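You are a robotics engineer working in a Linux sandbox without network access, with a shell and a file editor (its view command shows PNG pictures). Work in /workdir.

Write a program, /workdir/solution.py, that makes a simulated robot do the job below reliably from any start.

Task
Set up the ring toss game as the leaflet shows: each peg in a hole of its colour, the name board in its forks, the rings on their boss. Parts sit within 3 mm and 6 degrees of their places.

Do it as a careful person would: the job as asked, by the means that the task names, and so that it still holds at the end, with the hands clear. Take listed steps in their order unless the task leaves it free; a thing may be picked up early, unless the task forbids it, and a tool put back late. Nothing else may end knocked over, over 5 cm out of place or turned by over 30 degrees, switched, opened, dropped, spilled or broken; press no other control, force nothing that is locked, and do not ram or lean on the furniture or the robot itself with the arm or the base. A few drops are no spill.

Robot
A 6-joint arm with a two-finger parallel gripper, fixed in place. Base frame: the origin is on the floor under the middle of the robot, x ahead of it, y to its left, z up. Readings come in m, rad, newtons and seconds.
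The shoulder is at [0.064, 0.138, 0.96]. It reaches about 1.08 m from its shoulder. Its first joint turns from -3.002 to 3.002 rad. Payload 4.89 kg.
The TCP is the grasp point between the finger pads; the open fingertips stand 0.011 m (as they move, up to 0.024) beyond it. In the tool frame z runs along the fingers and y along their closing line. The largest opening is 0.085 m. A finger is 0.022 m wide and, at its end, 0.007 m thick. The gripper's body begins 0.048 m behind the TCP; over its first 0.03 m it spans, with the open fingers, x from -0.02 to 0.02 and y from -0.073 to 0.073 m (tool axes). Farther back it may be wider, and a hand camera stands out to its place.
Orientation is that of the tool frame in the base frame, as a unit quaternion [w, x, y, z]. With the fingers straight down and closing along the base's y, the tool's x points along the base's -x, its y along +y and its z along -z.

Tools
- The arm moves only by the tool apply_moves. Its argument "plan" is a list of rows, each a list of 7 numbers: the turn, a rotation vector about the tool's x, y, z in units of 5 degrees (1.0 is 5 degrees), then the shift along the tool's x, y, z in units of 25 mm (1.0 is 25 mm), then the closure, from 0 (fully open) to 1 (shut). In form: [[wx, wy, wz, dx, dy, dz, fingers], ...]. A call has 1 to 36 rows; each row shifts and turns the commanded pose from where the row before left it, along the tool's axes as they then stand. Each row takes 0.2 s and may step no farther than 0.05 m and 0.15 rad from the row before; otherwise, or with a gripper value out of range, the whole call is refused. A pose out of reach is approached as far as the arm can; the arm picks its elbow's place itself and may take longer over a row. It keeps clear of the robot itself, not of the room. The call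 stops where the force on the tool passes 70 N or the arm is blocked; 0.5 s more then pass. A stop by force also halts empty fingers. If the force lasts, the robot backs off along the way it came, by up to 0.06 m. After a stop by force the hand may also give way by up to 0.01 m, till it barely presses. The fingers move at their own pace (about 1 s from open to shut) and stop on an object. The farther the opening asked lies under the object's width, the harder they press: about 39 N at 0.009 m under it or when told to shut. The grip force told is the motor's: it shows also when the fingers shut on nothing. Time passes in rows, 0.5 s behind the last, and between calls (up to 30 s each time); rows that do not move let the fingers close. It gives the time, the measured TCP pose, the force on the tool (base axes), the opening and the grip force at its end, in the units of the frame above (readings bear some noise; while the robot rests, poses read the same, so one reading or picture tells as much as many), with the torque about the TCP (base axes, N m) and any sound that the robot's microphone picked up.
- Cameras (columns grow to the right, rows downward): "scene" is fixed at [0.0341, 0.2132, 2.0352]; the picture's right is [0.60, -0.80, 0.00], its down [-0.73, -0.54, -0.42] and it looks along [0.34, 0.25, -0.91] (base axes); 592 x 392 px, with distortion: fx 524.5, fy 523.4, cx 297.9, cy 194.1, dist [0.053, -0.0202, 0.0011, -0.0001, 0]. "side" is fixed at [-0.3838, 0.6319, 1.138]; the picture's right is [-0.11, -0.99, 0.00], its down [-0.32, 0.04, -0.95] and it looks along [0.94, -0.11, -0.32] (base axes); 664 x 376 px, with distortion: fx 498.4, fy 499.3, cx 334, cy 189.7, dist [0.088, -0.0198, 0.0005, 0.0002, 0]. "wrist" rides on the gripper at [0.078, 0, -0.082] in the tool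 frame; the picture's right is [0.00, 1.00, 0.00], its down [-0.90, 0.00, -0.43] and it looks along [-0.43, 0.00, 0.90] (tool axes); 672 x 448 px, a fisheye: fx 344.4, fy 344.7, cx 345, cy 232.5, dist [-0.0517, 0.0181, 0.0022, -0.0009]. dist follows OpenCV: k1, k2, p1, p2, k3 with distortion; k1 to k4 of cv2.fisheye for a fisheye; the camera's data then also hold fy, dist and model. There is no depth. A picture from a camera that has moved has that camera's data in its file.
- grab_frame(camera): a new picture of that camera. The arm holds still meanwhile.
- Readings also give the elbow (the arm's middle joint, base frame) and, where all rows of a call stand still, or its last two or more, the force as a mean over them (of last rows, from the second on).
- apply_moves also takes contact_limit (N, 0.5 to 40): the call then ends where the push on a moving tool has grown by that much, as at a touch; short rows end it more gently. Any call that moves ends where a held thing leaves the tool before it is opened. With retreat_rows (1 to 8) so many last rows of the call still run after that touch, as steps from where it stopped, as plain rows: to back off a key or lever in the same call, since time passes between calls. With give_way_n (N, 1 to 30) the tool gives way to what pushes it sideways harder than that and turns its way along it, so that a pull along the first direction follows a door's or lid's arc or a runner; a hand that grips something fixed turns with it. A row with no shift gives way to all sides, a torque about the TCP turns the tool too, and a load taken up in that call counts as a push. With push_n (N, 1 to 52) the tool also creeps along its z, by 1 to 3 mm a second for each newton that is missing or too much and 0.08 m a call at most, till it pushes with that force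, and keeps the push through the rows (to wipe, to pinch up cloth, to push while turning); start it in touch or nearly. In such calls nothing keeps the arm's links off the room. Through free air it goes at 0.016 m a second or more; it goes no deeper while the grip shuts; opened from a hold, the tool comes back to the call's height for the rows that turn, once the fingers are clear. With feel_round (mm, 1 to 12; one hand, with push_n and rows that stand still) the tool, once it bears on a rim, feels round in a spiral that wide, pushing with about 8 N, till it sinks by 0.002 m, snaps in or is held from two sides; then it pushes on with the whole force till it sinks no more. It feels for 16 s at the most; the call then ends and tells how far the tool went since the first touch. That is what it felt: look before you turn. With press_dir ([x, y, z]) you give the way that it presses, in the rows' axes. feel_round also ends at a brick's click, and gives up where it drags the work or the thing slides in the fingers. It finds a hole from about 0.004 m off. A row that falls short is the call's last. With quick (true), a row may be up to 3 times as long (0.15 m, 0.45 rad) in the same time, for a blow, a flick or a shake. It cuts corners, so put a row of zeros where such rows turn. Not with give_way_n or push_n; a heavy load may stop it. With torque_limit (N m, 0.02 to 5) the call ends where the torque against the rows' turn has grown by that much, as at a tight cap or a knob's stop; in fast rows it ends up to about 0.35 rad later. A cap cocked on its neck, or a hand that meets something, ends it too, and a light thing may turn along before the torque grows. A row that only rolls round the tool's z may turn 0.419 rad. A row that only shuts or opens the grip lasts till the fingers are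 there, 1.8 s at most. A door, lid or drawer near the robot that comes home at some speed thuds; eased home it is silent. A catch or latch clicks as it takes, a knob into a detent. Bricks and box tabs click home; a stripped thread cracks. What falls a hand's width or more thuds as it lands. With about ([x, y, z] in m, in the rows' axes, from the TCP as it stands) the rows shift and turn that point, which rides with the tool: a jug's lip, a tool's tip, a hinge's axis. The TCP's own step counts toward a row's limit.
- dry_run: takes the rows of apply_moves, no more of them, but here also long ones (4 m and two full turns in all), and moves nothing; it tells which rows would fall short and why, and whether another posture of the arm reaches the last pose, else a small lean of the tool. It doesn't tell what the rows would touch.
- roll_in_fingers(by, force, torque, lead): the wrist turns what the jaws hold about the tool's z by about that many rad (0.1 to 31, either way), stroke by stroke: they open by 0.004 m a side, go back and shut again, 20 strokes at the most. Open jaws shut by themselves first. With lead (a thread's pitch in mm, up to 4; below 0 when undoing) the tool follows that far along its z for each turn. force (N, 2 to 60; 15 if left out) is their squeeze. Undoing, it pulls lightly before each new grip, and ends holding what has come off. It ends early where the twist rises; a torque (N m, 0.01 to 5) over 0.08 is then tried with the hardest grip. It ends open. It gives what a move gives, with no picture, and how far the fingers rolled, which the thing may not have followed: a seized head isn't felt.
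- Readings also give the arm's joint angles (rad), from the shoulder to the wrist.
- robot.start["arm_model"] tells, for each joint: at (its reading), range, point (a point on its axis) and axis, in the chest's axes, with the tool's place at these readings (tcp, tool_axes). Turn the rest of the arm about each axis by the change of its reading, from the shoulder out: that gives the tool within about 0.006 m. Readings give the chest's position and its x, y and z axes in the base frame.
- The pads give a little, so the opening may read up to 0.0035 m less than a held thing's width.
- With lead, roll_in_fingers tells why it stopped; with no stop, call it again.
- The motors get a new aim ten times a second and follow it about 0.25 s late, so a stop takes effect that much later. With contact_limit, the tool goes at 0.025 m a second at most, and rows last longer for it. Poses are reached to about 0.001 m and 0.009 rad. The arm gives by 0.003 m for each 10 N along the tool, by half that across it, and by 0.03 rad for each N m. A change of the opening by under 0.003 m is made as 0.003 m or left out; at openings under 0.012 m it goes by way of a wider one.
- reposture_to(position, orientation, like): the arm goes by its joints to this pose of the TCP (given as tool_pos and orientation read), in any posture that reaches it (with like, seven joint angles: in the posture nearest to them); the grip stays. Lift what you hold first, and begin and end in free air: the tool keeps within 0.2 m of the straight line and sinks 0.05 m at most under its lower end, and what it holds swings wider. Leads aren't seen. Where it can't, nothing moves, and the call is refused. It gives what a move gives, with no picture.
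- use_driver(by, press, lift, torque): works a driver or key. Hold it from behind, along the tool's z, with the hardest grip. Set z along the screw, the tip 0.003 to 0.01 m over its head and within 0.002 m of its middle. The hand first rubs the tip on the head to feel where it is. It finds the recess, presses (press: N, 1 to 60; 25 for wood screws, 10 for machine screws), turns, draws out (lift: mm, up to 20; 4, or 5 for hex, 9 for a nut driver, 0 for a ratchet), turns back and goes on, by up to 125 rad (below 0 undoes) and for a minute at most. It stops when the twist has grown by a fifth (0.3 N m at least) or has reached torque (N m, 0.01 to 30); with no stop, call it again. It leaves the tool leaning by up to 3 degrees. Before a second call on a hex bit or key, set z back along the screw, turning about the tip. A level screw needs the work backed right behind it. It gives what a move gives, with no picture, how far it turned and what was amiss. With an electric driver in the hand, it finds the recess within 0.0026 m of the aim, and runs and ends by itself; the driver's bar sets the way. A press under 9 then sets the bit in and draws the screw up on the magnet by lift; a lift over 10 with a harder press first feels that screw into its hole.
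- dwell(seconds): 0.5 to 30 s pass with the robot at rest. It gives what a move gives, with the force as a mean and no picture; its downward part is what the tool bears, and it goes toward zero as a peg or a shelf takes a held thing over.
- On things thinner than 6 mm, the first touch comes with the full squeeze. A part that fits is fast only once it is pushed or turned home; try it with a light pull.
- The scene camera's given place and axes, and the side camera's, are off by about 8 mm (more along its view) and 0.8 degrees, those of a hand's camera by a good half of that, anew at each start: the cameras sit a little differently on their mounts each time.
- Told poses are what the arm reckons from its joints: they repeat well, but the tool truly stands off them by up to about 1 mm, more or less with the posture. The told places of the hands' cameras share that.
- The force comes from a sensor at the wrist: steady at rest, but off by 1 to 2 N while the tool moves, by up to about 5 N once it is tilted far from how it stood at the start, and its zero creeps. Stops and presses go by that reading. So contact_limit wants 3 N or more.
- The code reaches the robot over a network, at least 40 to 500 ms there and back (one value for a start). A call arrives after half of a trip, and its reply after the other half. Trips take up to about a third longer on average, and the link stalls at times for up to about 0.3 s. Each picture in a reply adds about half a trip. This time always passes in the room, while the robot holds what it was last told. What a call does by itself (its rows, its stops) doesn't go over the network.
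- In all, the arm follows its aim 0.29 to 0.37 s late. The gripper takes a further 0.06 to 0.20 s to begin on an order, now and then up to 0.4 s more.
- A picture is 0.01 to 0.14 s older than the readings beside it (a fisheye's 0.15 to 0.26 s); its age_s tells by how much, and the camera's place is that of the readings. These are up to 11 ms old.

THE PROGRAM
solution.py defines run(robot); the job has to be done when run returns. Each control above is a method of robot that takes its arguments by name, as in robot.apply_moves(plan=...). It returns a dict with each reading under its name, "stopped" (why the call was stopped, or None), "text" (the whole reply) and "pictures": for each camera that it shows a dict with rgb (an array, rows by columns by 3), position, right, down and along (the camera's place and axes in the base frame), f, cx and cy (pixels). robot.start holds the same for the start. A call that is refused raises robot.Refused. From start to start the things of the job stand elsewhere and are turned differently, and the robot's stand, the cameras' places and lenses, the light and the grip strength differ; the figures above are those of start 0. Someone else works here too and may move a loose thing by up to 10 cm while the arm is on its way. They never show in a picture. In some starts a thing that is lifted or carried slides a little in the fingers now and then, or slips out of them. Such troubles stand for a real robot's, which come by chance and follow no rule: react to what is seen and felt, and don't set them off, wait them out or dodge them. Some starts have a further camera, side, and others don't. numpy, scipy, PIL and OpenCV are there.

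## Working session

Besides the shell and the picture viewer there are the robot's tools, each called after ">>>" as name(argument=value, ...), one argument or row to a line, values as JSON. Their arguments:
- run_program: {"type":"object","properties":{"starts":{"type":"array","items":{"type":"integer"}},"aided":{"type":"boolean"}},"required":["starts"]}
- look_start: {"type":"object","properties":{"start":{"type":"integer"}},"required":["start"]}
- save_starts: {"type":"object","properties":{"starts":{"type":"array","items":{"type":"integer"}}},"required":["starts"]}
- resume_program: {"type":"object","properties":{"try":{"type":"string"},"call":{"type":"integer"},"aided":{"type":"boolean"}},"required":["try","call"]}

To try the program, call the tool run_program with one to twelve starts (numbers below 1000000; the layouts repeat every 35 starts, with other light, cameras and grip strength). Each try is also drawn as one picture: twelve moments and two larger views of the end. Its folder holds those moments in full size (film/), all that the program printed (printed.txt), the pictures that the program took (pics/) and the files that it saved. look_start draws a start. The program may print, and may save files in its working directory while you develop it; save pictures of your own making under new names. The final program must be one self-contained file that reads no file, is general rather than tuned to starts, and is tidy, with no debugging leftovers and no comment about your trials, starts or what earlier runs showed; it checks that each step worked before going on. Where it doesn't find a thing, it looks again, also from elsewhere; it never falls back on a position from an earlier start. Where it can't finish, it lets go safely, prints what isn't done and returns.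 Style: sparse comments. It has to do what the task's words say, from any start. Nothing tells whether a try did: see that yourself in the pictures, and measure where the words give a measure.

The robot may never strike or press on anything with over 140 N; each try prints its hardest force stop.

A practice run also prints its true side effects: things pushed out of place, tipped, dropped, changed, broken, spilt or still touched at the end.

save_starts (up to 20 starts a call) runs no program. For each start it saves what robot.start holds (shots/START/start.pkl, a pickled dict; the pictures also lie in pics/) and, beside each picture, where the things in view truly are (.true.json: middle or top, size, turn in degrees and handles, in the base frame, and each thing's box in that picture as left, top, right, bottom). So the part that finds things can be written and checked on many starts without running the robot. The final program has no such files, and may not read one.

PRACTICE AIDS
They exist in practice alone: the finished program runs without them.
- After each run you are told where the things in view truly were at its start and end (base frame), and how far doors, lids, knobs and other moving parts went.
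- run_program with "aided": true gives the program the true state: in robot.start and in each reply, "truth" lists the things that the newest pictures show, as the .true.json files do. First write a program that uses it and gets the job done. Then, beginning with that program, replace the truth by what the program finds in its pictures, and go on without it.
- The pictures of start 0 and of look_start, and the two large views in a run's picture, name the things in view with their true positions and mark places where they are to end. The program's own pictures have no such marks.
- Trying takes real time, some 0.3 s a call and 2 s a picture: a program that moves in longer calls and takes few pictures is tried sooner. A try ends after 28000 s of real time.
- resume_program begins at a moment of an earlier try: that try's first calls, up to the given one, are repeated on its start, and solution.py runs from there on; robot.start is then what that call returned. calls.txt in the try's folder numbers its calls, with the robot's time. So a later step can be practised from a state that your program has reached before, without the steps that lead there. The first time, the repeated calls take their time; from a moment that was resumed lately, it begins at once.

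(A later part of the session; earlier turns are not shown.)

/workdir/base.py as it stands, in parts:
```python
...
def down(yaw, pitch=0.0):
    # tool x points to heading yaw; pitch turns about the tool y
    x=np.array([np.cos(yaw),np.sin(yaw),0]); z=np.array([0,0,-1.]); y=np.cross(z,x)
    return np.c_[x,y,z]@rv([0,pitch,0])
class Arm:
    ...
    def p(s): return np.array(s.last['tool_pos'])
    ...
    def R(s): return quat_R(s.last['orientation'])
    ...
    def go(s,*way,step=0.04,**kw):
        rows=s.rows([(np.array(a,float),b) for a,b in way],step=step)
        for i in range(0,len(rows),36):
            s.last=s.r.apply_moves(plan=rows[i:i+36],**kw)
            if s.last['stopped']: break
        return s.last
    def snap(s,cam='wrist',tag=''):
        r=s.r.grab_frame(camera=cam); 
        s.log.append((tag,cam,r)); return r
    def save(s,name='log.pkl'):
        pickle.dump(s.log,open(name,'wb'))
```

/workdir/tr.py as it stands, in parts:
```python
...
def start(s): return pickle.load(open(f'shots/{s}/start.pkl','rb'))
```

>>> run_program(
  starts=[0],
  aided=true,
)

```text
start 0: the program ran to its end; ended at 28 s after 19 calls; force stops 0; side effects: none; picture: runs/003_start0/film.png
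truly, at the start (base frame, m): ring toss board middle [0.457, 0.528, 0.754], turned -48.0 degrees; yellow peg middle [0.325, 0.714, 0.768], turned -45.0 degrees; blue peg middle [0.36, 0.75, 0.775], turned -45.0 degrees; red peg middle [0.353, 0.847, 0.728], turned 122.0 degrees; red peg middle [0.254, 0.714, 0.76], turned -45.0 degrees; yellow peg middle [0.29, 0.75, 0.768], turned -45.0 degrees; blue peg middle [0.325, 0.785, 0.775], turned -45.0 degrees; blue peg middle [0.29, 0.82, 0.775], turned -45.0 degrees; red peg middle [0.227, 0.812, 0.752], turned -125.0 degrees; yellow peg middle [0.254, 0.785, 0.768], turned -45.0 degrees; green fork post middle [0.686, 0.375, 0.766], turned -45.0 degrees; green fork post middle [0.757, 0.304, 0.766], turned -45.0 degrees; name board middle [0.774, 0.393, 0.758], turned -45.0 degrees; orange ring middle [0.611, 0.347, 0.734], turned -45.0 degrees; orange ring middle [0.67, 0.288, 0.734], turned -45.0 degrees; orange ring middle [0.728, 0.229, 0.734], turned -45.0 degrees
truly, at the end (base frame, m): ring toss board middle [0.457, 0.528, 0.754], turned -48.0 degrees; yellow peg middle [0.325, 0.714, 0.768], turned -45.0 degrees; blue peg middle [0.36, 0.75, 0.775], turned -45.0 degrees; red peg middle [0.353, 0.847, 0.728], turned 122.0 degrees; red peg middle [0.254, 0.714, 0.76], turned -45.0 degrees; yellow peg middle [0.29, 0.75, 0.768], turned -45.0 degrees; blue peg middle [0.325, 0.785, 0.775], turned -45.0 degrees; blue peg middle [0.29, 0.82, 0.775], turned -45.0 degrees; red peg middle [0.227, 0.812, 0.752], turned -125.0 degrees; yellow peg middle [0.254, 0.785, 0.768], turned -45.0 degrees; green fork post middle [0.686, 0.375, 0.766], turned -45.0 degrees; green fork post middle [0.757, 0.304, 0.766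], turned -45.0 degrees; name board middle [0.774, 0.393, 0.758], turned -45.0 degrees; orange ring middle [0.611, 0.347, 0.734], turned -45.0 degrees; orange ring middle [0.67, 0.288, 0.734], turned -45.0 degrees; orange ring middle [0.728, 0.229, 0.734], turned -45.0 degrees
f the arm reaches the last pose)', 'would fall short': 'row 1, 2 (row 1: joint 6 at its end (1 is at the shoulder); short by 0.001 m and 1.484 rad; another posture of the arm reaches the last pose)', 'truth': [{'name': 'ring toss board', 'centre': [0.457, 0.528, 0.754], 'size': [0.32, 0.27, 0.068], 'yaw': -48.0, 'tilt': 0, 'foot_top_z': [0.72, 0.788]}, {'name': 'yellow peg', 'centre': [0.325, 0.714, 0.768], 'size': [0.016, 0.016, 0.079], 'yaw': -45.0, 'tilt': 0, 'foot_top_z': [0.728, 0.807]}, {'name': 'blue peg', 'centre': [0.36, 0.75, 0.775], 'size': [0.016, 0.016, 0.094], 'yaw': -45.0, 'tilt': 0, 'foot_top_z': [0.728, 0.822]}, {'name': 'red peg', 'centre': [0.353, 0.847, 0.728], 'size': [0.016, 0.016, 0.064], 'yaw': 122.0, 'tilt': 90, 'foot_top_z': [0.718, 0.738]}, {'name': 'red peg', 'centre': [0.254, 0.714, 0.76], 'size': [0.016, 0.016, 0.064], 'yaw': -45.0, 'tilt': 0, 'foot_top_z': [0.728, 0.792]}, {'name': 'yellow peg', 'centre': [0.29, 0.75, 0.768], 'size': [0.016, 0.016, 0.079], 'yaw': -45.0, 'tilt': 0, 'foot_top_z': [0.728, 0.807]}, {'name': 'blue peg', 'centre': [0.325, 0.785, 0.775], 'size': [0.016, 0.016, 0.094], 'yaw': -45.0, 'tilt': 0, 'foot_top_z': [0.728, 0.822]}, {'name': 'blue peg', 'centre': [0.29, 0.82, 0.775], 'size': [0.016, 0.016, 0.094], 'yaw': -45.0, 'tilt': 0, 'foot_top_z': [0.728, 0.822]}, {'name': 'red peg', 'centre': [0.227, 0.812, 0.752], 'size': [0.016, 0.016, 0.064], 'yaw': -125.0, 'tilt': 0, 'foot_top_z': [0.72, 0.784]}, {'name': 'yellow peg', 'centre': [0.254, 0.785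, 0.768], 'size': [0.016, 0.016, 0.079], 'yaw': -45.0, 'tilt': 0, 'foot_top_z': [0.728, 0.807]}, {'name': 'green fork post', 'centre': [0.686, 0.375, 0.766], 'size': [0.02, 0.022, 0.075], 'yaw': -45.0, 'tilt': 0, 'foot_top_z': [0.728, 0.803]}, {'name': 'green fork post', 'centre': [0.757, 0.304, 0.766], 'size': [0.02, 0.022, 0.075], 'yaw': -45.0, 'tilt': 0, 'foot_top_z': [0.728, 0.803]}, {'name': 'name board', 'centre': [0.774, 0.393, 0.758], 'size': [0.2, 0.008, 0.06], 'yaw': -45.0, 'tilt': 0, 'foot_top_z': [0.728, 0.788]}, {'name': 'orange ring', 'centre': [0.611, 0.347, 0.734], 'size': [0.071, 0.068, 0.012], 'yaw': -45.0, 'tilt': 0, 'foot_top_z': [0.728, 0.74]}, {'name': 'orange ring', 'centre': [0.67, 0.288, 0.734], 'size': [0.071, 0.068, 0.012], 'yaw': -45.0, 'tilt': 0, 'foot_top_z': [0.728, 0.74]}, {'name': 'orange ring', 'centre': [0.728, 0.229, 0.734], 'size': [0.071, 0.068, 0.012], 'yaw': -45.0, 'tilt': 0, 'foot_top_z': [0.728, 0.74]}], 'pictures': {}}
```

```bash
cd /workdir; ls runs/003_start0 runs/003_start0/pics; cut -c1-420 runs/003_start0/printed.txt | head -70; cat runs/003_start0/calls.txt | cut -c1-200 | head -8
```

```text
runs/003_start0:
calls.txt
film
film.png
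log.pkl
pics
printed.txt
solution.py

runs/003_start0/pics:
000_scene.json
000_scene.png
000_side.json
000_side.png
000_wrist.json
000_wrist.png
002_wrist.json
002_wrist.png
004_wrist.json
004_wrist.png
007_wrist.json
007_wrist.png
009_wrist.json
009_wrist.png
012_wrist.json
012_wrist.png
014_wrist.json
014_wrist.png
017_wrist.json
017_wrist.png
020_wrist.json
020_wrist.png
022_wrist.json
022_wrist.png
[{'name': 'ring toss board', 'centre': [0.457, 0.528, 0.754], 'size': [0.32, 0.27, 0.068], 'yaw': -48.0, 'tilt': 0, 'foot_top_z': [0.72, 0.788]}, {'name': 'yellow peg', 'centre': [0.325, 0.714, 0.768], 'size': [0.016, 0.016, 0.079], 'yaw': -45.0, 'tilt': 0, 'foot_top_z': [0.728, 0.807]}, {'name': 'blue peg', 'centre': [0.36, 0.75, 0.775], 'size': [0.016, 0.016, 0.094], 'yaw': -45.0, 'tilt': 0, 'foot_top_z': [0.728, 0
board err [-0.64  0.26  0.2 ] [ 0.08 -0.21  0.06] None [] 2.18 2.9 [0.721, 0.297, 0.0, 1.599, 1.897, 1.571, -0.012]
  snap 1.02
time_s: 2.9
tool_pos: [0.4192, 0.4948, 1.0002]
orientation: [0.002, -0.358, 0.934, 0.0]
wrist_force: [1.0, 0.4, 0.0]
wrist_torque: [-0.05, 0.13, 0.01]
gripper_width: 0.0851
finger_force: 0.0
joint angles: [0.721, 0.297, 0.0, 1.599, 1.897, 1.571, -0.012]
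elbow: [0.1479, 0.087, 1.3669]
joints allow a turn about the tool's z of: [2.967, -2.967]
chest position: [0.0, -0.0001, 0.9601]
chest axes: [[1.0, 0.0001, 0.0], [-0.0001, 1.0, 0.0], [0.0, 0.0, 1.0]]
taken
['stopped', 'text', 'taken', 'truth', 'pictures']
leaf1 err [-0.2  -0.22 -0.7 ] [0.14 0.67 0.2 ] None [] 1.3 4.9 [0.819, 0.506, 0.0, 1.616, 2.608, 1.613, 0.079]
  snap 1.01
leaf2 err [ 1.32 -0.08 -0.2 ] [ 0.01 -0.51 -0.04] None [] 1.43 7.1 [0.586, 0.452, 0.0, 1.712, 2.67, 1.499, -0.127]
  snap 0.81
leaf3 err [-0.41  0.29  0.1 ] [ 0.01 -0.14 -0.  ] None [] 1.22 9.0 [0.723, 0.66, 0.0, 1.677, 2.84, 1.566, -0.01]
  snap 0.82
board2 err [ 0.  -0.4  1.1] [-0.04  0.11  0.06] None [] 1.21 11.0 [0.721, 0.538, 0.0, 1.606, 2.14, 1.571, -0.012]
  snap 0.95
tray err [ 0.4   0.89 -1.  ] [-0.02  0.36 -0.05] None [] 2.29 14.7 [0.305, 0.665, 0.0, 1.391, 2.053, 1.573, -0.429]
  snap 0.82
tray2 err [1.2  0.29 0.1 ] [ 0.25 -0.04 -0.34] None [] 2.83 18.8 [0.302, 0.661, 0.0, 1.398, 2.061, 1.571, -1.637]
  snap 1.06
rack err [1.5  0.06 0.2 ] [-0.19  0.17 -0.2 ] None [] 3.36 23.9 [1.091, 0.869, 0.0, 1.018, 1.887, 1.567, 0.354]
  snap 1.36
rack2 err [ 0.35  0.57 -0.1 ] [-0.04 -0.11  0.36] None [] 2.26 27.5 [1.162, 0.963, 0.0, 0.841, 1.803, 1.573, 1.936]
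  snap 0.97
{'stopped': None, 'text': 'would fall short: row 1, 2 (row 1: joint 6 at its end (1 is at the shoulder); short by 0.001 m and 1.484 rad; another posture of the arm reaches the last pose)', 'would fall short': 'row 1, 2 (row 1: joint 6 at its end (1 is at the shoulder); short by 0.001 m and 1.484 rad; another posture of the arm reaches the last pose)', 'truth': [{'name': 'ring toss board', 'centre': [0.457, 0.528, 0.7
1 2.9 s apply_moves
2 3.1 s grab_frame
3 4.9 s apply_moves
4 5.2 s grab_frame
5 7.1 s apply_moves
6 7.3 s grab_frame
7 9.0 s apply_moves
8 9.2 s grab_frame
```

```bash
cd /workdir; cat > mont.py <<'E'
import sys, cv2, numpy as np
def mont(ims,out,cols=2,scale=1.0):
    ims=[cv2.imread(i) if isinstance(i,str) else i for i in ims]
    ims=[cv2.resize(i,None,fx=scale,fy=scale,interpolation=cv2.INTER_CUBIC) for i in ims]
    h=max(i.shape[0] for i in ims); w=max(i.shape[1] for i in ims)
    ims=[cv2.copyMakeBorder(i,0,h-i.shape[0],0,w-i.shape[1],0) for i in ims]
    while len(ims)%cols: ims.append(ims[0]*0)
    cv2.imwrite(out,np.vstack([np.hstack(ims[r:r+cols]) for r in range(0,len(ims),cols)]))
if __name__=='__main__':
    mont(sys.argv[4:],sys.argv[1],int(sys.argv[2]),float(sys.argv[3]))
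E
P=runs/003_start0/pics; python3 mont.py v/a.png 2 1.4 $P/002_wrist.png $P/004_wrist.png $P/007_wrist.png $P/009_wrist.png;  python3 mont.py v/b.png 2 1.4 $P/012_wrist.png $P/014_wrist.png $P/017_wrist.png $P/020_wrist.png
```

```text
(no output)
```

View /workdir/v/a.png

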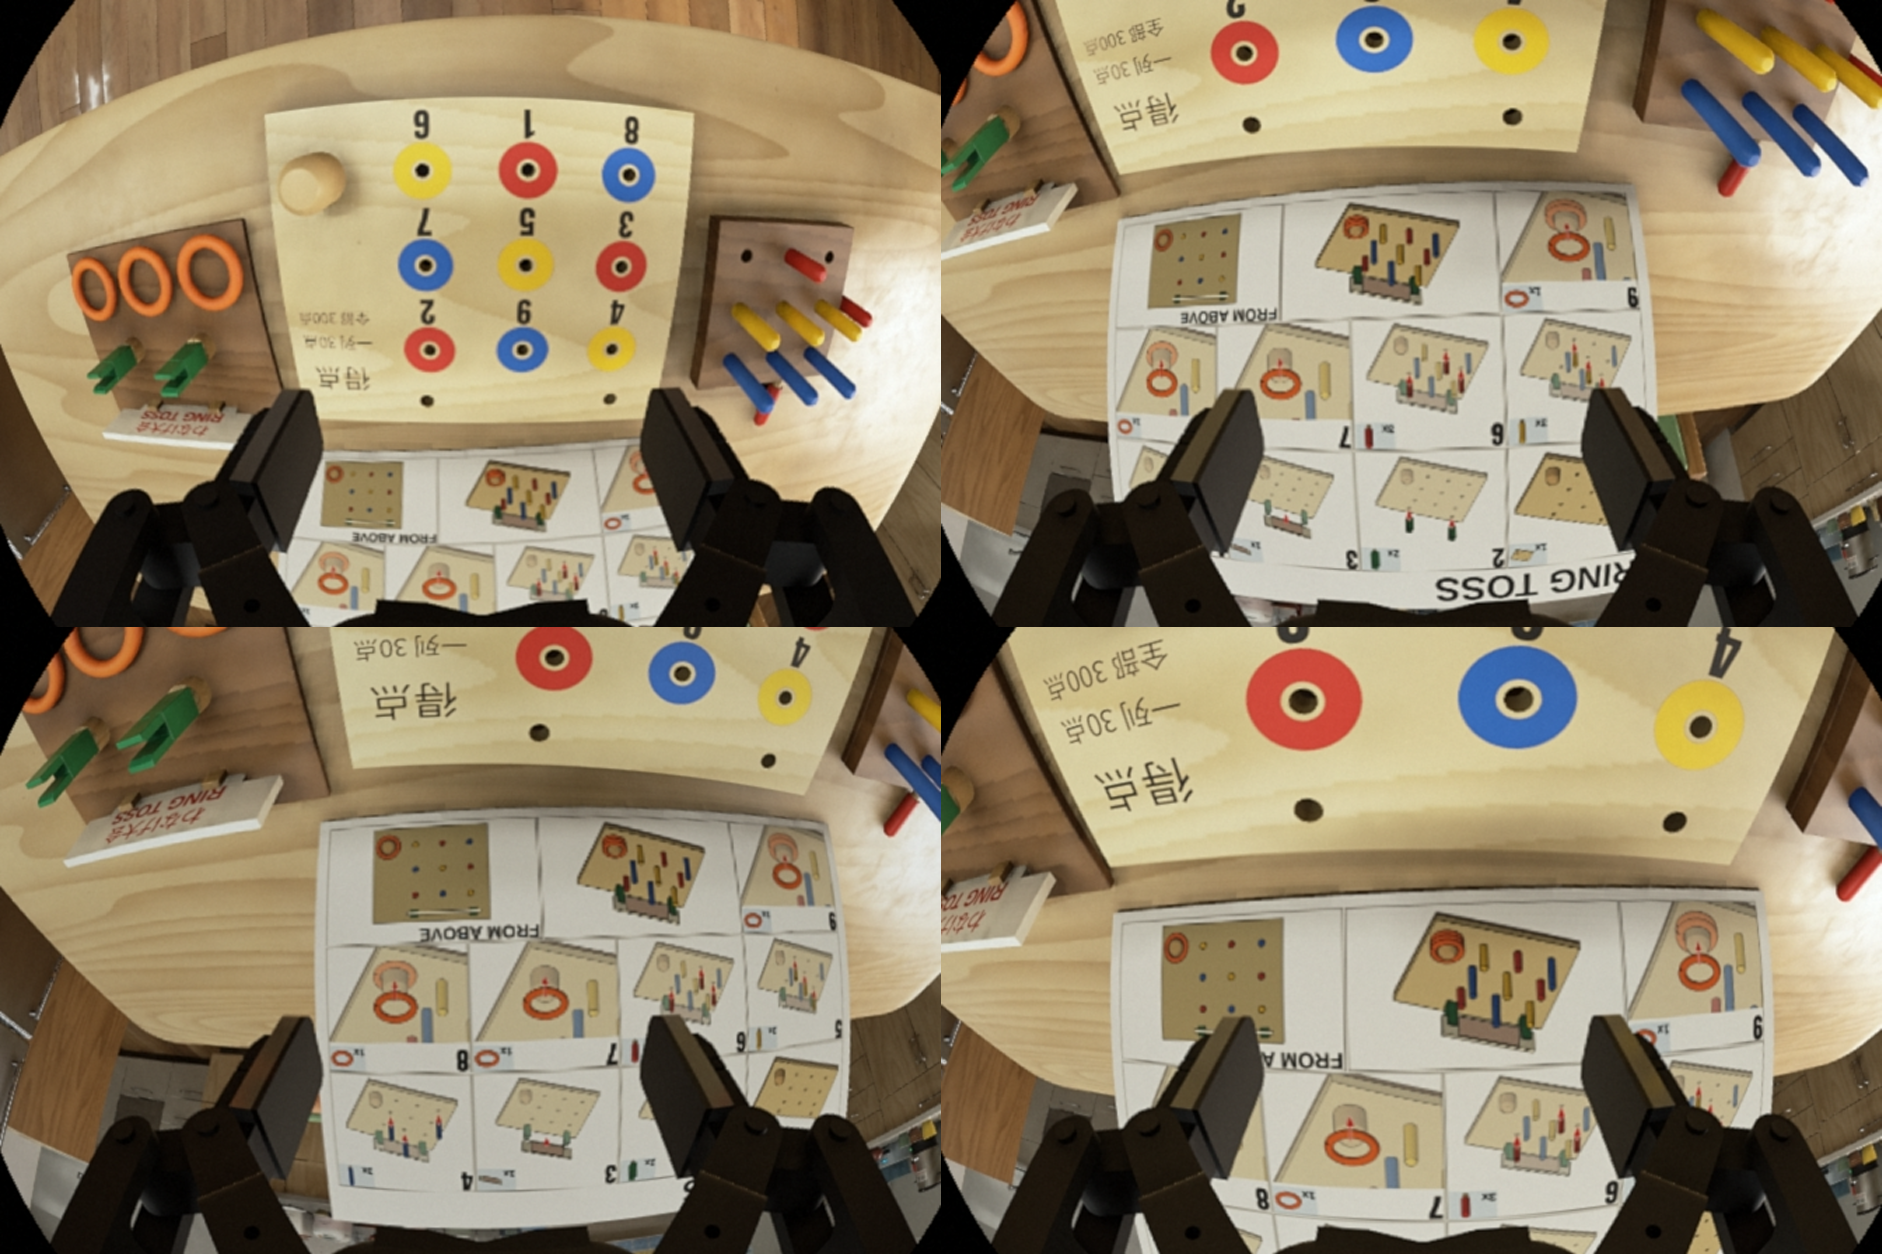

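View /workdir/v/b.png

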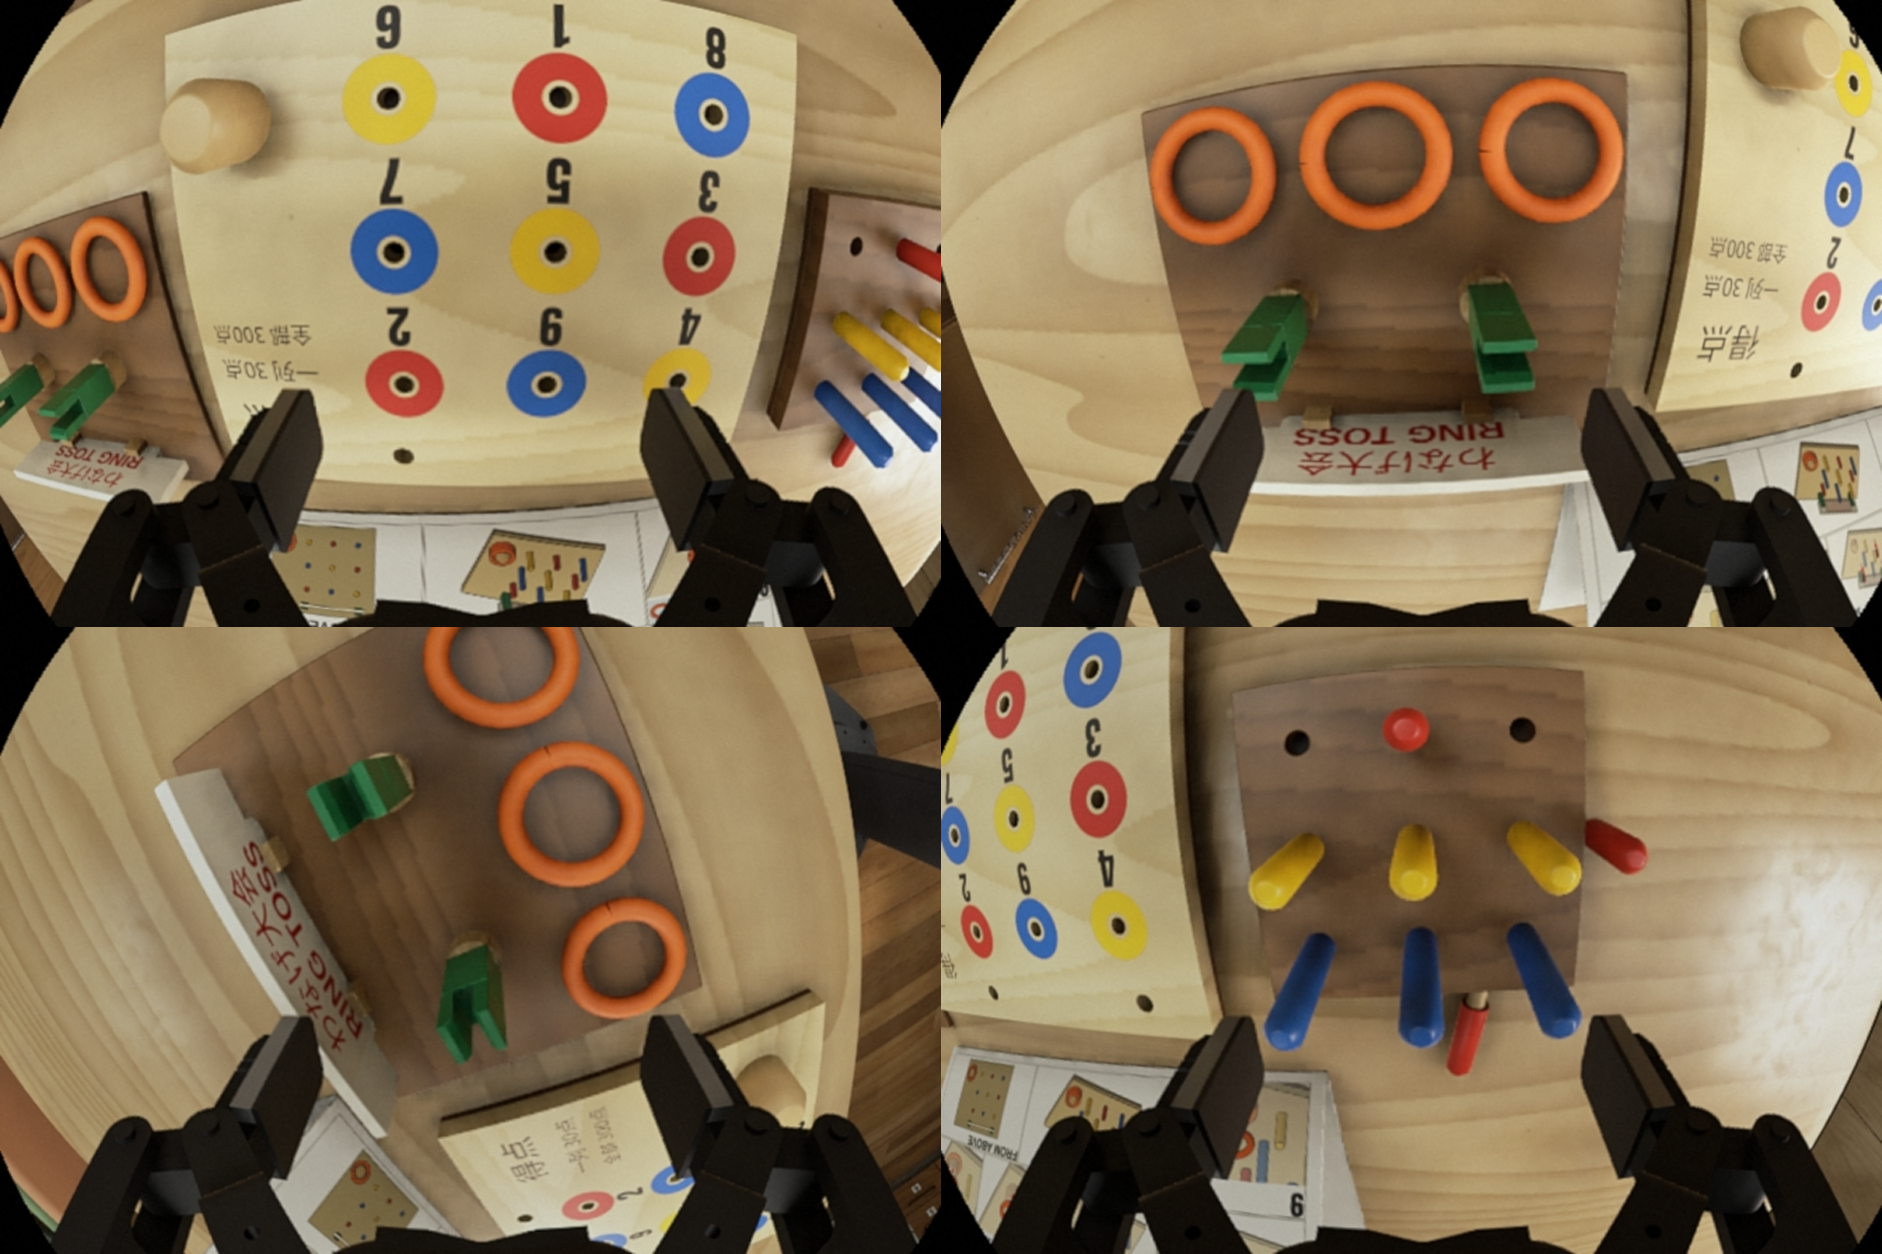

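```bash
cd /workdir; cat > cam.py <<'E'
import numpy as np, cv2, json, glob
from scipy.spatial.transform import Rotation as Rot
from scipy.optimize import least_squares
def rv(v): return Rot.from_rotvec(v).as_matrix()
class View:
    def __init__(s,d,mount=None):
        s.d=d; s.rgb=d['rgb']
        U,_,Vt=np.linalg.svd(np.c_[d['right'],d['down'],d['along']]); s.R0=U@Vt; s.p0=np.array(d['position'],float)
        s.f=np.array([d['f'],d.get('fy',d['f'])]); s.c=np.array([d['cx'],d['cy']]); s.k=np.array(d.get('dist',np.zeros(5)),float); s.fish=d.get('model')=='fisheye'
        s.set(np.zeros(6) if mount is None else mount)
    def set(s,m):
        s.R=s.R0@rv(m[3:6]); s.p=s.p0+s.R0@m[:3]; return s
    def project(s,P):
        Q=(np.asarray(P,float)-s.p)@s.R; k=s.k
        if s.fish:
            r=np.hypot(Q[...,0],Q[...,1])+1e-12; t=np.arctan2(r,Q[...,2]); t2=t*t
            xy=Q[...,:2]*(t*(1+t2*(k[0]+t2*(k[1]+t2*(k[2]+t2*k[3]))))/r)[...,None]
        else:
            x,y=Q[...,0]/Q[...,2],Q[...,1]/Q[...,2]; r2=x*x+y*y; g=1+r2*(k[0]+r2*(k[1]+r2*k[4]))
            xy=np.stack([x*g+2*k[2]*x*y+k[3]*(r2+2*x*x),y*g+k[2]*(r2+2*y*y)+2*k[3]*x*y],-1)
        return xy*s.f+s.c
    def rays(s,uv):
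        xy=(np.asarray(uv,float)-s.c)/s.f; k=s.k
        if s.fish:
            td=np.linalg.norm(xy,axis=-1)+1e-12; t=td.copy()
            for _ in range(8):
                t2=t*t; t=td/(1+t2*(k[0]+t2*(k[1]+t2*(k[2]+t2*k[3]))))
            d=np.concatenate([xy*(np.sin(t)/td)[...,None],np.cos(t)[...,None]],-1)
        else:
            u=cv2.undistortPoints(xy.reshape(-1,1,2),np.eye(3),k).reshape(xy.shape)
            d=np.concatenate([u,np.ones_like(u[...,:1])],-1); d/=np.linalg.norm(d,axis=-1,keepdims=True)
        return d@s.R.T
    def onz(s,uv,z):
        d=s.rays(uv); return s.p+d*((z-s.p[2])/d[...,2])[...,None]
    def ortho(s,O,ex,ey,xr,yr,res):
        xs=np.arange(xr[0],xr[1]+res/2,res); ys=np.arange(yr[1],yr[0]-res/2,-res)
        P=O+xs[None,:,None]*ex+ys[:,None,None]*ey
        uv=s.project(P).astype(np.float32)
        return cv2.remap(s.rgb,uv[...,0],uv[...,1],cv2.INTER_CUBIC)
def load(f):
    d=json.load(open(f[:-4]+'.json')); d['rgb']=cv2.imread(f)[...,::-1].copy(); return d
def gridded(im,xr,yr,res,step=0.01):
    im=np.ascontiguousarray(im[...,::-1]); o=im.copy()
    for x in np.arange(np.ceil(xr[0]/step),xr[1]/step+1e-6)*step:
        u=int(round((x-xr[0])/res)); cv2.line(o,(u,0),(u,im.shape[0]),(255,255,255),1); cv2.putText(im,'%d'%round(x*1000),(u+1,10),0,0.35,(0,0,0)); cv2.putText(o,'%d'%round(x*1000),(u+1,10),0,0.35,(0,0,0))
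    for y in np.arange(np.ceil(yr[0]/step),yr[1]/step+1e-6)*step:
        v=int(round((yr[1]-y)/res)); cv2.line(o,(0,v),(im.shape[1],v),(255,255,255),1); cv2.putText(im,'%d'%round(y*1000),(1,v-1),0,0.35,(0,0,0)); cv2.putText(o,'%d'%round(y*1000),(1,v-1),0,0.35,(0,0,0))
    return cv2.addWeighted(im,0.7,o,0.3,0)
E
cat > e2.py <<'E'
def run(robot):
    A=Arm(robot)
    T=robot.start['truth']
    b=[x for x in T if x['name']=='ring toss board'][0]
    a=np.radians(b['yaw']); B=rv([0,0,a]); c=np.array([*b['centre'][:2],0.72])
    W=lambda x,y,z: c+B@np.array([x,y,z])
    front=a-np.pi/2
    def err(p,R): return '%s %s'%(np.round((A.p-p)*1000,1),np.round(np.degrees(Rot.from_matrix(R.T@A.R).as_rotvec()),2))
    def mv(p,R,tag,test=False):
        r=A.go((p,R),(p,R)); print(tag,err(p,R),r['stopped'],r['wrist_force'])
        if test:
            A.last=robot.apply_moves(plan=[[0]*6+[A.g]]*3); print('  zero',err(p,R))
            for i in range(3): A.go((p,R),(p,R)); print('  corr',err(p,R))
        q=A.snap(tag=tag)
    mv(W(-0.04,0.0,0.2),down(front),'b',True)
    mv(W(-0.04,0.0,0.17),down(front+1.4),'b',True)
    mv(W(-0.04,0.0,0.17),down(front-1.4),'b',True)
    mv(W(-0.04,-0.03,0.17),down(front,-0.5),'b')
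    mv(W(-0.04,0.02,0.14),down(front,0.5),'b',True)
    mv(W(-0.04,0.0,0.15),down(front)@rv([0.45,0,0]),'b')
    mv(W(-0.04,0.0,0.15),down(front)@rv([-0.45,0,0]),'b')
    mv(W(-0.04,0.07,0.06),down(front),'b')
    mv(W(0.09,-0.06,0.12),down(front-1.5,-0.5),'boss')
    mv(W(0.315,0.06,0.2),down(front,-0.5),'name')
    mv(W(0.315,0.10,0.11),down(front,-0.6),'name')
    mv(W(0.27,0.06,0.13),down(front-1.5,-0.6),'name')
    mv(W(0.27,0.0,0.2),down(front),'x')
    mv(W(-0.3,0.16,0.2),down(front-1.5),'x')
    mv(W(-0.31,0.17,0.12),down(front-1.5,0.3),'peg')
    mv(W(-0.3,-0.0,0.2),down(front),'x')
    mv(W(-0.29,-0.02,0.12),down(front,-0.6),'rack')
    mv(W(-0.2,-0.1,0.2),down(front),'x'); A.snap('side'); A.snap('scene')
    for g in [0.5,0.7,0.81,1.0]:
        A.g=g; A.last=robot.apply_moves(plan=[[0]*6+[g]]); print(g,A.last['gripper_width'],A.last['finger_force'],A.last['time_s']); A.snap()
    A.snap('side')
E
cat base.py e2.py > solution.py
```

```text
(no output)
```

>>> run_program(
  starts=[0],
  aided=true,
)

```text
start 0: the program ran to its end; ended at 89 s after 63 calls; force stops 0; side effects: none; picture: runs/004_start0/film.png
truly, at the start (base frame, m): ring toss board middle [0.457, 0.528, 0.754], turned -48.0 degrees; yellow peg middle [0.325, 0.714, 0.768], turned -45.0 degrees; blue peg middle [0.36, 0.75, 0.775], turned -45.0 degrees; red peg middle [0.353, 0.847, 0.728], turned 122.0 degrees; red peg middle [0.254, 0.714, 0.76], turned -45.0 degrees; yellow peg middle [0.29, 0.75, 0.768], turned -45.0 degrees; blue peg middle [0.325, 0.785, 0.775], turned -45.0 degrees; blue peg middle [0.29, 0.82, 0.775], turned -45.0 degrees; red peg middle [0.227, 0.812, 0.752], turned -125.0 degrees; yellow peg middle [0.254, 0.785, 0.768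], turned -45.0 degrees; green fork post middle [0.686, 0.375, 0.766], turned -45.0 degrees; green fork post middle [0.757, 0.304, 0.766], turned -45.0 degrees; name board middle [0.774, 0.393, 0.758], turned -45.0 degrees; orange ring middle [0.611, 0.347, 0.734], turned -45.0 degrees; orange ring middle [0.67, 0.288, 0.734], turned -45.0 degrees; orange ring middle [0.728, 0.229, 0.734], turned -45.0 degrees
truly, at the end (base frame, m): ring toss board middle [0.457, 0.528, 0.754], turned -48.0 degrees; yellow peg middle [0.325, 0.714, 0.768], turned -45.0 degrees; blue peg middle [0.36, 0.75, 0.775], turned -45.0 degrees; red peg middle [0.353, 0.847, 0.728], turned 122.0 degrees; red peg middle [0.254, 0.714, 0.76], turned -45.0 degrees; yellow peg middle [0.29, 0.75, 0.768], turned -45.0 degrees; blue peg middle [0.325, 0.785, 0.775], turned -45.0 degrees; blue peg middle [0.29, 0.82, 0.775], turned -45.0 degrees; red peg middle [0.227, 0.812, 0.752], turned -125.0 degrees; yellow peg middle [0.254, 0.785, 0.768], turned -45.0 degrees; green fork post middle [0.686, 0.375, 0.766], turned -45.0 degrees; green fork post middle [0.757, 0.304, 0.766], turned -45.0 degrees; name board middle [0.774, 0.393, 0.758], turned -45.0 degrees; orange ring middle [0.611, 0.347, 0.734], turned -45.0 degrees; orange ring middle [0.67, 0.288, 0.734], turned -45.0 degrees; orange ring middle [0.728, 0.229, 0.734], turned -45.0 degrees
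b [-0.   0.2  0.2] [ 0.    0.   -0.09] None [0.8, 1.0, 0.3]
  zero [-0.   0.2  0.2] [ 0.04 -0.11  0.06]
  corr [-0.   0.2  0.2] [ 0.04 -0.11  0.06]
  corr [ 0.7 -0.7 -0.7] [ 0.04 -0.11  0.06]
  corr [-0.2  0.4  0.6] [-0.06  0.47  0.06]
b [-0.   0.1 -0.4] [-0.1   0.06 -0.3 ] None [0.6, 1.0, 1.1]
  zero [-0.1  0.2 -0.2] [-0.1   0.06 -0.3 ]
  corr [-0.2  0.1 -0.2] [0.41 0.03 0.21]
  corr [-0.   0.1 -0.2] [-0.22 -0.4  -0.3 ]
  corr [-0.1  0.2 -0.2] [-0.1   0.06  0.21]
b [ 0.2 -0.3  0.1] [ 0.25 -0.33 -0.04] None [1.2, 0.2, 0.6]
  zero [ 0.2 -0.3  0. ] [ 0.25 -0.33 -0.15]
  corr [-0.2 -0.7 -0.1] [-0.43  0.15 -0.04]
  corr [ 0.2  0.9 -0.1] [ 0.08  0.22 -0.15]
  corr [-0.1 -0.2 -0.2] [ 0.25 -0.33 -0.15]
b [-0.1  0.3  0.6] [ 0.   -0.15  0.42] None [-1.1, 0.5, 1.9]
b [ 0.1  0.4 -0.4] [0.1  0.18 0.03] None [1.1, -0.2, -2.3]
  zero [ 0.1  0.5 -0.4] [0.03 0.03 0.01]
  corr [ 0.1  0.5 -0.4] [0.03 0.03 0.01]
  corr [ 0.3 -0.6  0.3] [0.03 0.03 0.01]
  corr [-0.5 -0.1  0.1] [-0.01  0.14 -0.  ]
b [-0.1  0.5  0.2] [ 0.1  -0.32  0.11] None [1.9, 2.8, -1.7]
b [ 0.5 -0.  -0.6] [0.13 0.05 0.05] None [-0.6, -1.4, 0.8]
b [-0.7 -0.5 -0.2] [-0.19  0.17  0.16] None [0.4, 0.5, 0.7]
boss [ 0.7 -0.6  0. ] [-0.28 -0.05  0.26] None [1.2, 3.2, -1.5]
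name [ 1.   1.6 -0.7] [-0.13  0.47 -0.14] None [-1.0, 0.0, 1.7]
name [-0.1  0.4 -0.1] [ 0.12 -0.23  0.12] None [-1.5, 0.2, 2.6]
name [-0.3  0.   0.4] [ 0.17  0.04 -0.11] None [2.3, 3.0, -1.1]
x [ 0.1 -0.5  0.1] [-0.21 -0.08  0.06] None [0.7, 0.6, -0.3]
x [  1.9 -11.4  -2.3] [-0.51 -0.04 -1.75] None [0.6, -0.6, 0.6]
peg [ 0.1 -0.5 -0.1] [-0.09 -0.06  0.36] None [-0.8, -1.5, 0.9]
x [ 0.3 -0.6  0.3] [-0.26  0.02 -0.09] None [1.1, 0.2, 0.2]
rack [ 0.  -0.5 -0.4] [ 0.01  0.15 -0.18] None [-0.7, 0.1, 3.5]
x [-0.3 -0.1  0.6] [ 0.08 -0.21  0.06] None [0.6, 0.7, -0.1]
0.5 0.0429 0.1 83.5
0.7 0.0256 0.0 85.2
0.81 0.0157 0.1 86.8
1.0 0.0 31.6 88.6
```

```bash
cd /workdir; cat > ba0.py <<'E'
from cam import *
np.set_printoptions(precision=4,suppress=True,linewidth=150)
fs=sorted(glob.glob('runs/004_start0/pics/*wrist.png'))[1:]
V=[View(load(f)) for f in fs]
def chroma(rgb):
    x=rgb.astype(float)+8; return x/x.sum(-1,keepdims=True)
def disc(v,P,r=0.025):
    # radial edge search on the plane
    P=P.copy()
    for it,w in enumerate([0.012,0.005,0.003]):
        th=np.arange(48)*2*np.pi/48; rr=r+np.linspace(-w,w,41)
        Q=P+np.stack([np.cos(th)[:,None]*rr,np.sin(th)[:,None]*rr,0*th[:,None]*rr],-1)
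        uv=v.project(Q).astype(np.float32)
        if uv.min()<2 or uv[...,0].max()>669 or uv[...,1].max()>445: return None
        c=cv2.remap(v.rgb.astype(np.float32),uv[...,0],uv[...,1],cv2.INTER_LINEAR)
        if (c.sum(-1)<120).mean()>0.02 and it>0: return None
        ci=np.median(c[:,:6].reshape(-1,3),0); co=np.median(c[:,-6:].reshape(-1,3),0)
        t=np.clip((c-co)@(ci-co)/((ci-co)@(ci-co)),0,1)
        e=rr[0]+t.mean(1)*2*w
        A=np.c_[np.cos(th),np.sin(th),np.ones(48)]
        s=least_squares(lambda x:A@x-e,[0,0,r],loss='cauchy',f_scale=3e-4).x
        P[:2]+=s[:2]
    return v.project(P),s[2],np.median(np.abs(A@s-e))
a=np.radians(-48); B=rv([0,0,a]); c=np.array([0.457,0.528,0.74])
G=np.array([[x,y,0] for y in (0.07,0,-0.07) for x in (-0.115,-0.04,0.035)])
im=V[0].ortho(c,B[:,0],B[:,1],(-0.17,0.17),(-0.145,0.145),0.0004)
cv2.imwrite('v/a.png',gridded(im,(-0.17,0.17),(-0.145,0.145),0.0004,0.02))
m=np.zeros(6)
for rep in range(3):
    obs=[]
    for i,v in enumerate(V[:9]):
        v.set(m)
        for j,g in enumerate(G):
            r=disc(v,c+B@g)
            if r and r[2]<4e-4: obs.append((i,j,r[0],r[1]))
    P0=c+G@B.T
    def res(x):
        P=x[6:].reshape(9,3); [v.set(x[:6]) for v in V]
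        return np.concatenate([V[i].project(P[j])-uv for i,j,uv,_ in obs])
    s=least_squares(res,np.r_[m,P0.ravel()],loss='soft_l1'); m=s.x[:6]; P=s.x[6:].reshape(9,3)
    print(len(obs),'rms',np.sqrt(np.mean(s.fun**2)),'mount',m,'r',np.median([o[3] for o in obs]))
    d=(P[2::3]-P[0::3]).mean(0); a=np.arctan2(d[1],d[0]); B=rv([0,0,a]); c[2]=P[:,2].mean(); G=(P-c)@B
print(np.degrees(a),c); print(G)
for i in range(9):
    e=np.array([s.fun[2*k:2*k+2] for k,o in enumerate(obs) if o[0]==i])
    if len(e): print(i,len(e),e.mean(0),e.std(0))
np.save('m0.npy',m)
E
python3 ba0.py; P=runs/004_start0/pics; ls $P/*.png | xargs -n1 basename | tr '\n' ' '
```

```text
17 rms 0.4569886005544872 mount [-0.0016  0.0069  0.0035 -0.002   0.0119  0.0017] r 0.023002589632033076
21 rms 1.1706155795670306 mount [-0.0023  0.0148  0.0083  0.0345  0.0146  0.004 ] r 0.02333208823708096
10 rms 1.377664751897546 mount [-0.0032  0.0214  0.0094  0.0557  0.009  -0.0294] r 0.02364482935960954
-43.577484248114715 [0.457  0.528  0.7678]
[[-0.1533  0.0556 -0.0381]
 [-0.0658  0.0266  0.0932]
 [-0.008   0.0386  0.0641]
 [-0.1014 -0.0011 -0.0148]
 [-0.0286 -0.0121 -0.0231]
 [ 0.0378 -0.0091 -0.009 ]
 [-0.1122 -0.0694 -0.021 ]
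 [-0.0401 -0.0739 -0.0173]
 [ 0.0419 -0.0443 -0.0341]]
0 1 [0.1991 4.5601] [0. 0.]
1 2 [-0.0575 -0.4707] [1.2737 1.1614]
2 1 [-0. -0.] [0. 0.]
3 1 [1.9737 0.7508] [0. 0.]
4 2 [ 0.0077 -0.0445] [0.0077 0.0446]
5 2 [-0.1511 -0.9675] [0.3428 0.9557]
6 1 [-1.4926 -0.2419] [0. 0.]
000_scene.png 000_side.png 000_wrist.png 007_wrist.png 015_wrist.png 023_wrist.png 025_wrist.png 033_wrist.png 035_wrist.png 038_wrist.png 040_wrist.png 043_wrist.png 045_wrist.png 048_wrist.png 050_wrist.png 053_wrist.png 055_wrist.png 058_wrist.png 060_wrist.png 063_wrist.png 065_wrist.png 066_side.png 067_scene.png 069_wrist.png 071_wrist.png 074_wrist.png 076_wrist.png 077_side.png 
```

View /workdir/v/a.png

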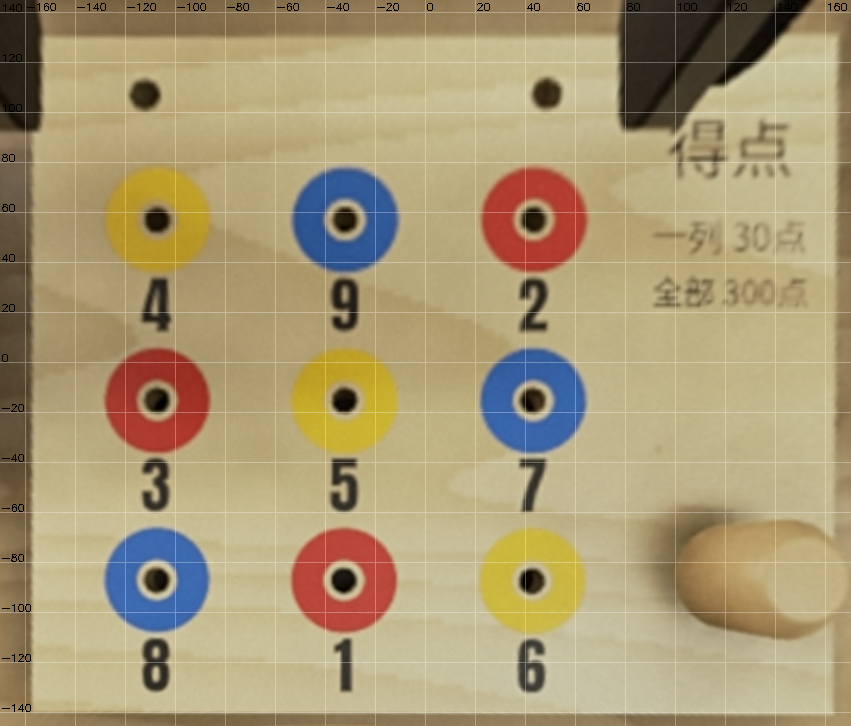

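```bash
cd /workdir; sed -i 's/r=0.025/r=0.021/; s/for y in (0.07,0,-0.07) for x in (-0.115,-0.04,0.035)/for y in (0.06,-0.012,-0.084) for x in (-0.11,-0.035,0.04)/; s/\[0.012,0.005,0.003\]/[0.009,0.005,0.003]/' ba0.py; python3 ba0.py
```

```text
60 rms 0.27237547681549285 mount [-0.0001  0.0077 -0.0006  0.0038  0.0058  0.0043] r 0.021008443719745168
60 rms 0.27742335258819395 mount [-0.0001  0.0077 -0.0006  0.0039  0.0059  0.0043] r 0.020917606065578145
60 rms 0.27737858166512197 mount [-0.0001  0.0077 -0.0006  0.0039  0.0059  0.0043] r 0.020914487114379324
-48.198912188874694 [0.457  0.528  0.7444]
[[-0.1087  0.0623 -0.0005]
 [-0.034   0.062  -0.0003]
 [ 0.0412  0.0619  0.0001]
 [-0.1088 -0.0095 -0.0001]
 [-0.0339 -0.0096 -0.0003]
 [ 0.041  -0.0097 -0.    ]
 [-0.1089 -0.0815 -0.0002]
 [-0.0341 -0.0813  0.0004]
 [ 0.0407 -0.0809  0.001 ]]
0 9 [-0.0657 -0.1698] [0.0935 0.1364]
1 9 [0.0016 0.1515] [0.1562 0.2571]
2 8 [ 0.1221 -0.0312] [0.2027 0.1549]
3 6 [ 0.2561 -0.16  ] [0.1775 0.1576]
4 7 [0.1994 0.2003] [0.101  0.2495]
5 8 [-0.3147  0.0518] [0.17   0.1142]
6 8 [-0.0123 -0.1547] [0.3601 0.5334]
7 4 [-0.1331  0.0781] [0.0692 0.2508]
8 1 [-0.1881 -0.1054] [0. 0.]
```

```bash
cd /workdir; P=runs/004_start0/pics; python3 mont.py v/a.png 3 1.0 $P/043_wrist.png $P/045_wrist.png $P/048_wrist.png $P/050_wrist.png $P/058_wrist.png $P/063_wrist.png $P/074_wrist.png $P/076_wrist.png $P/077_side.png
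```

```text
(no output)
```

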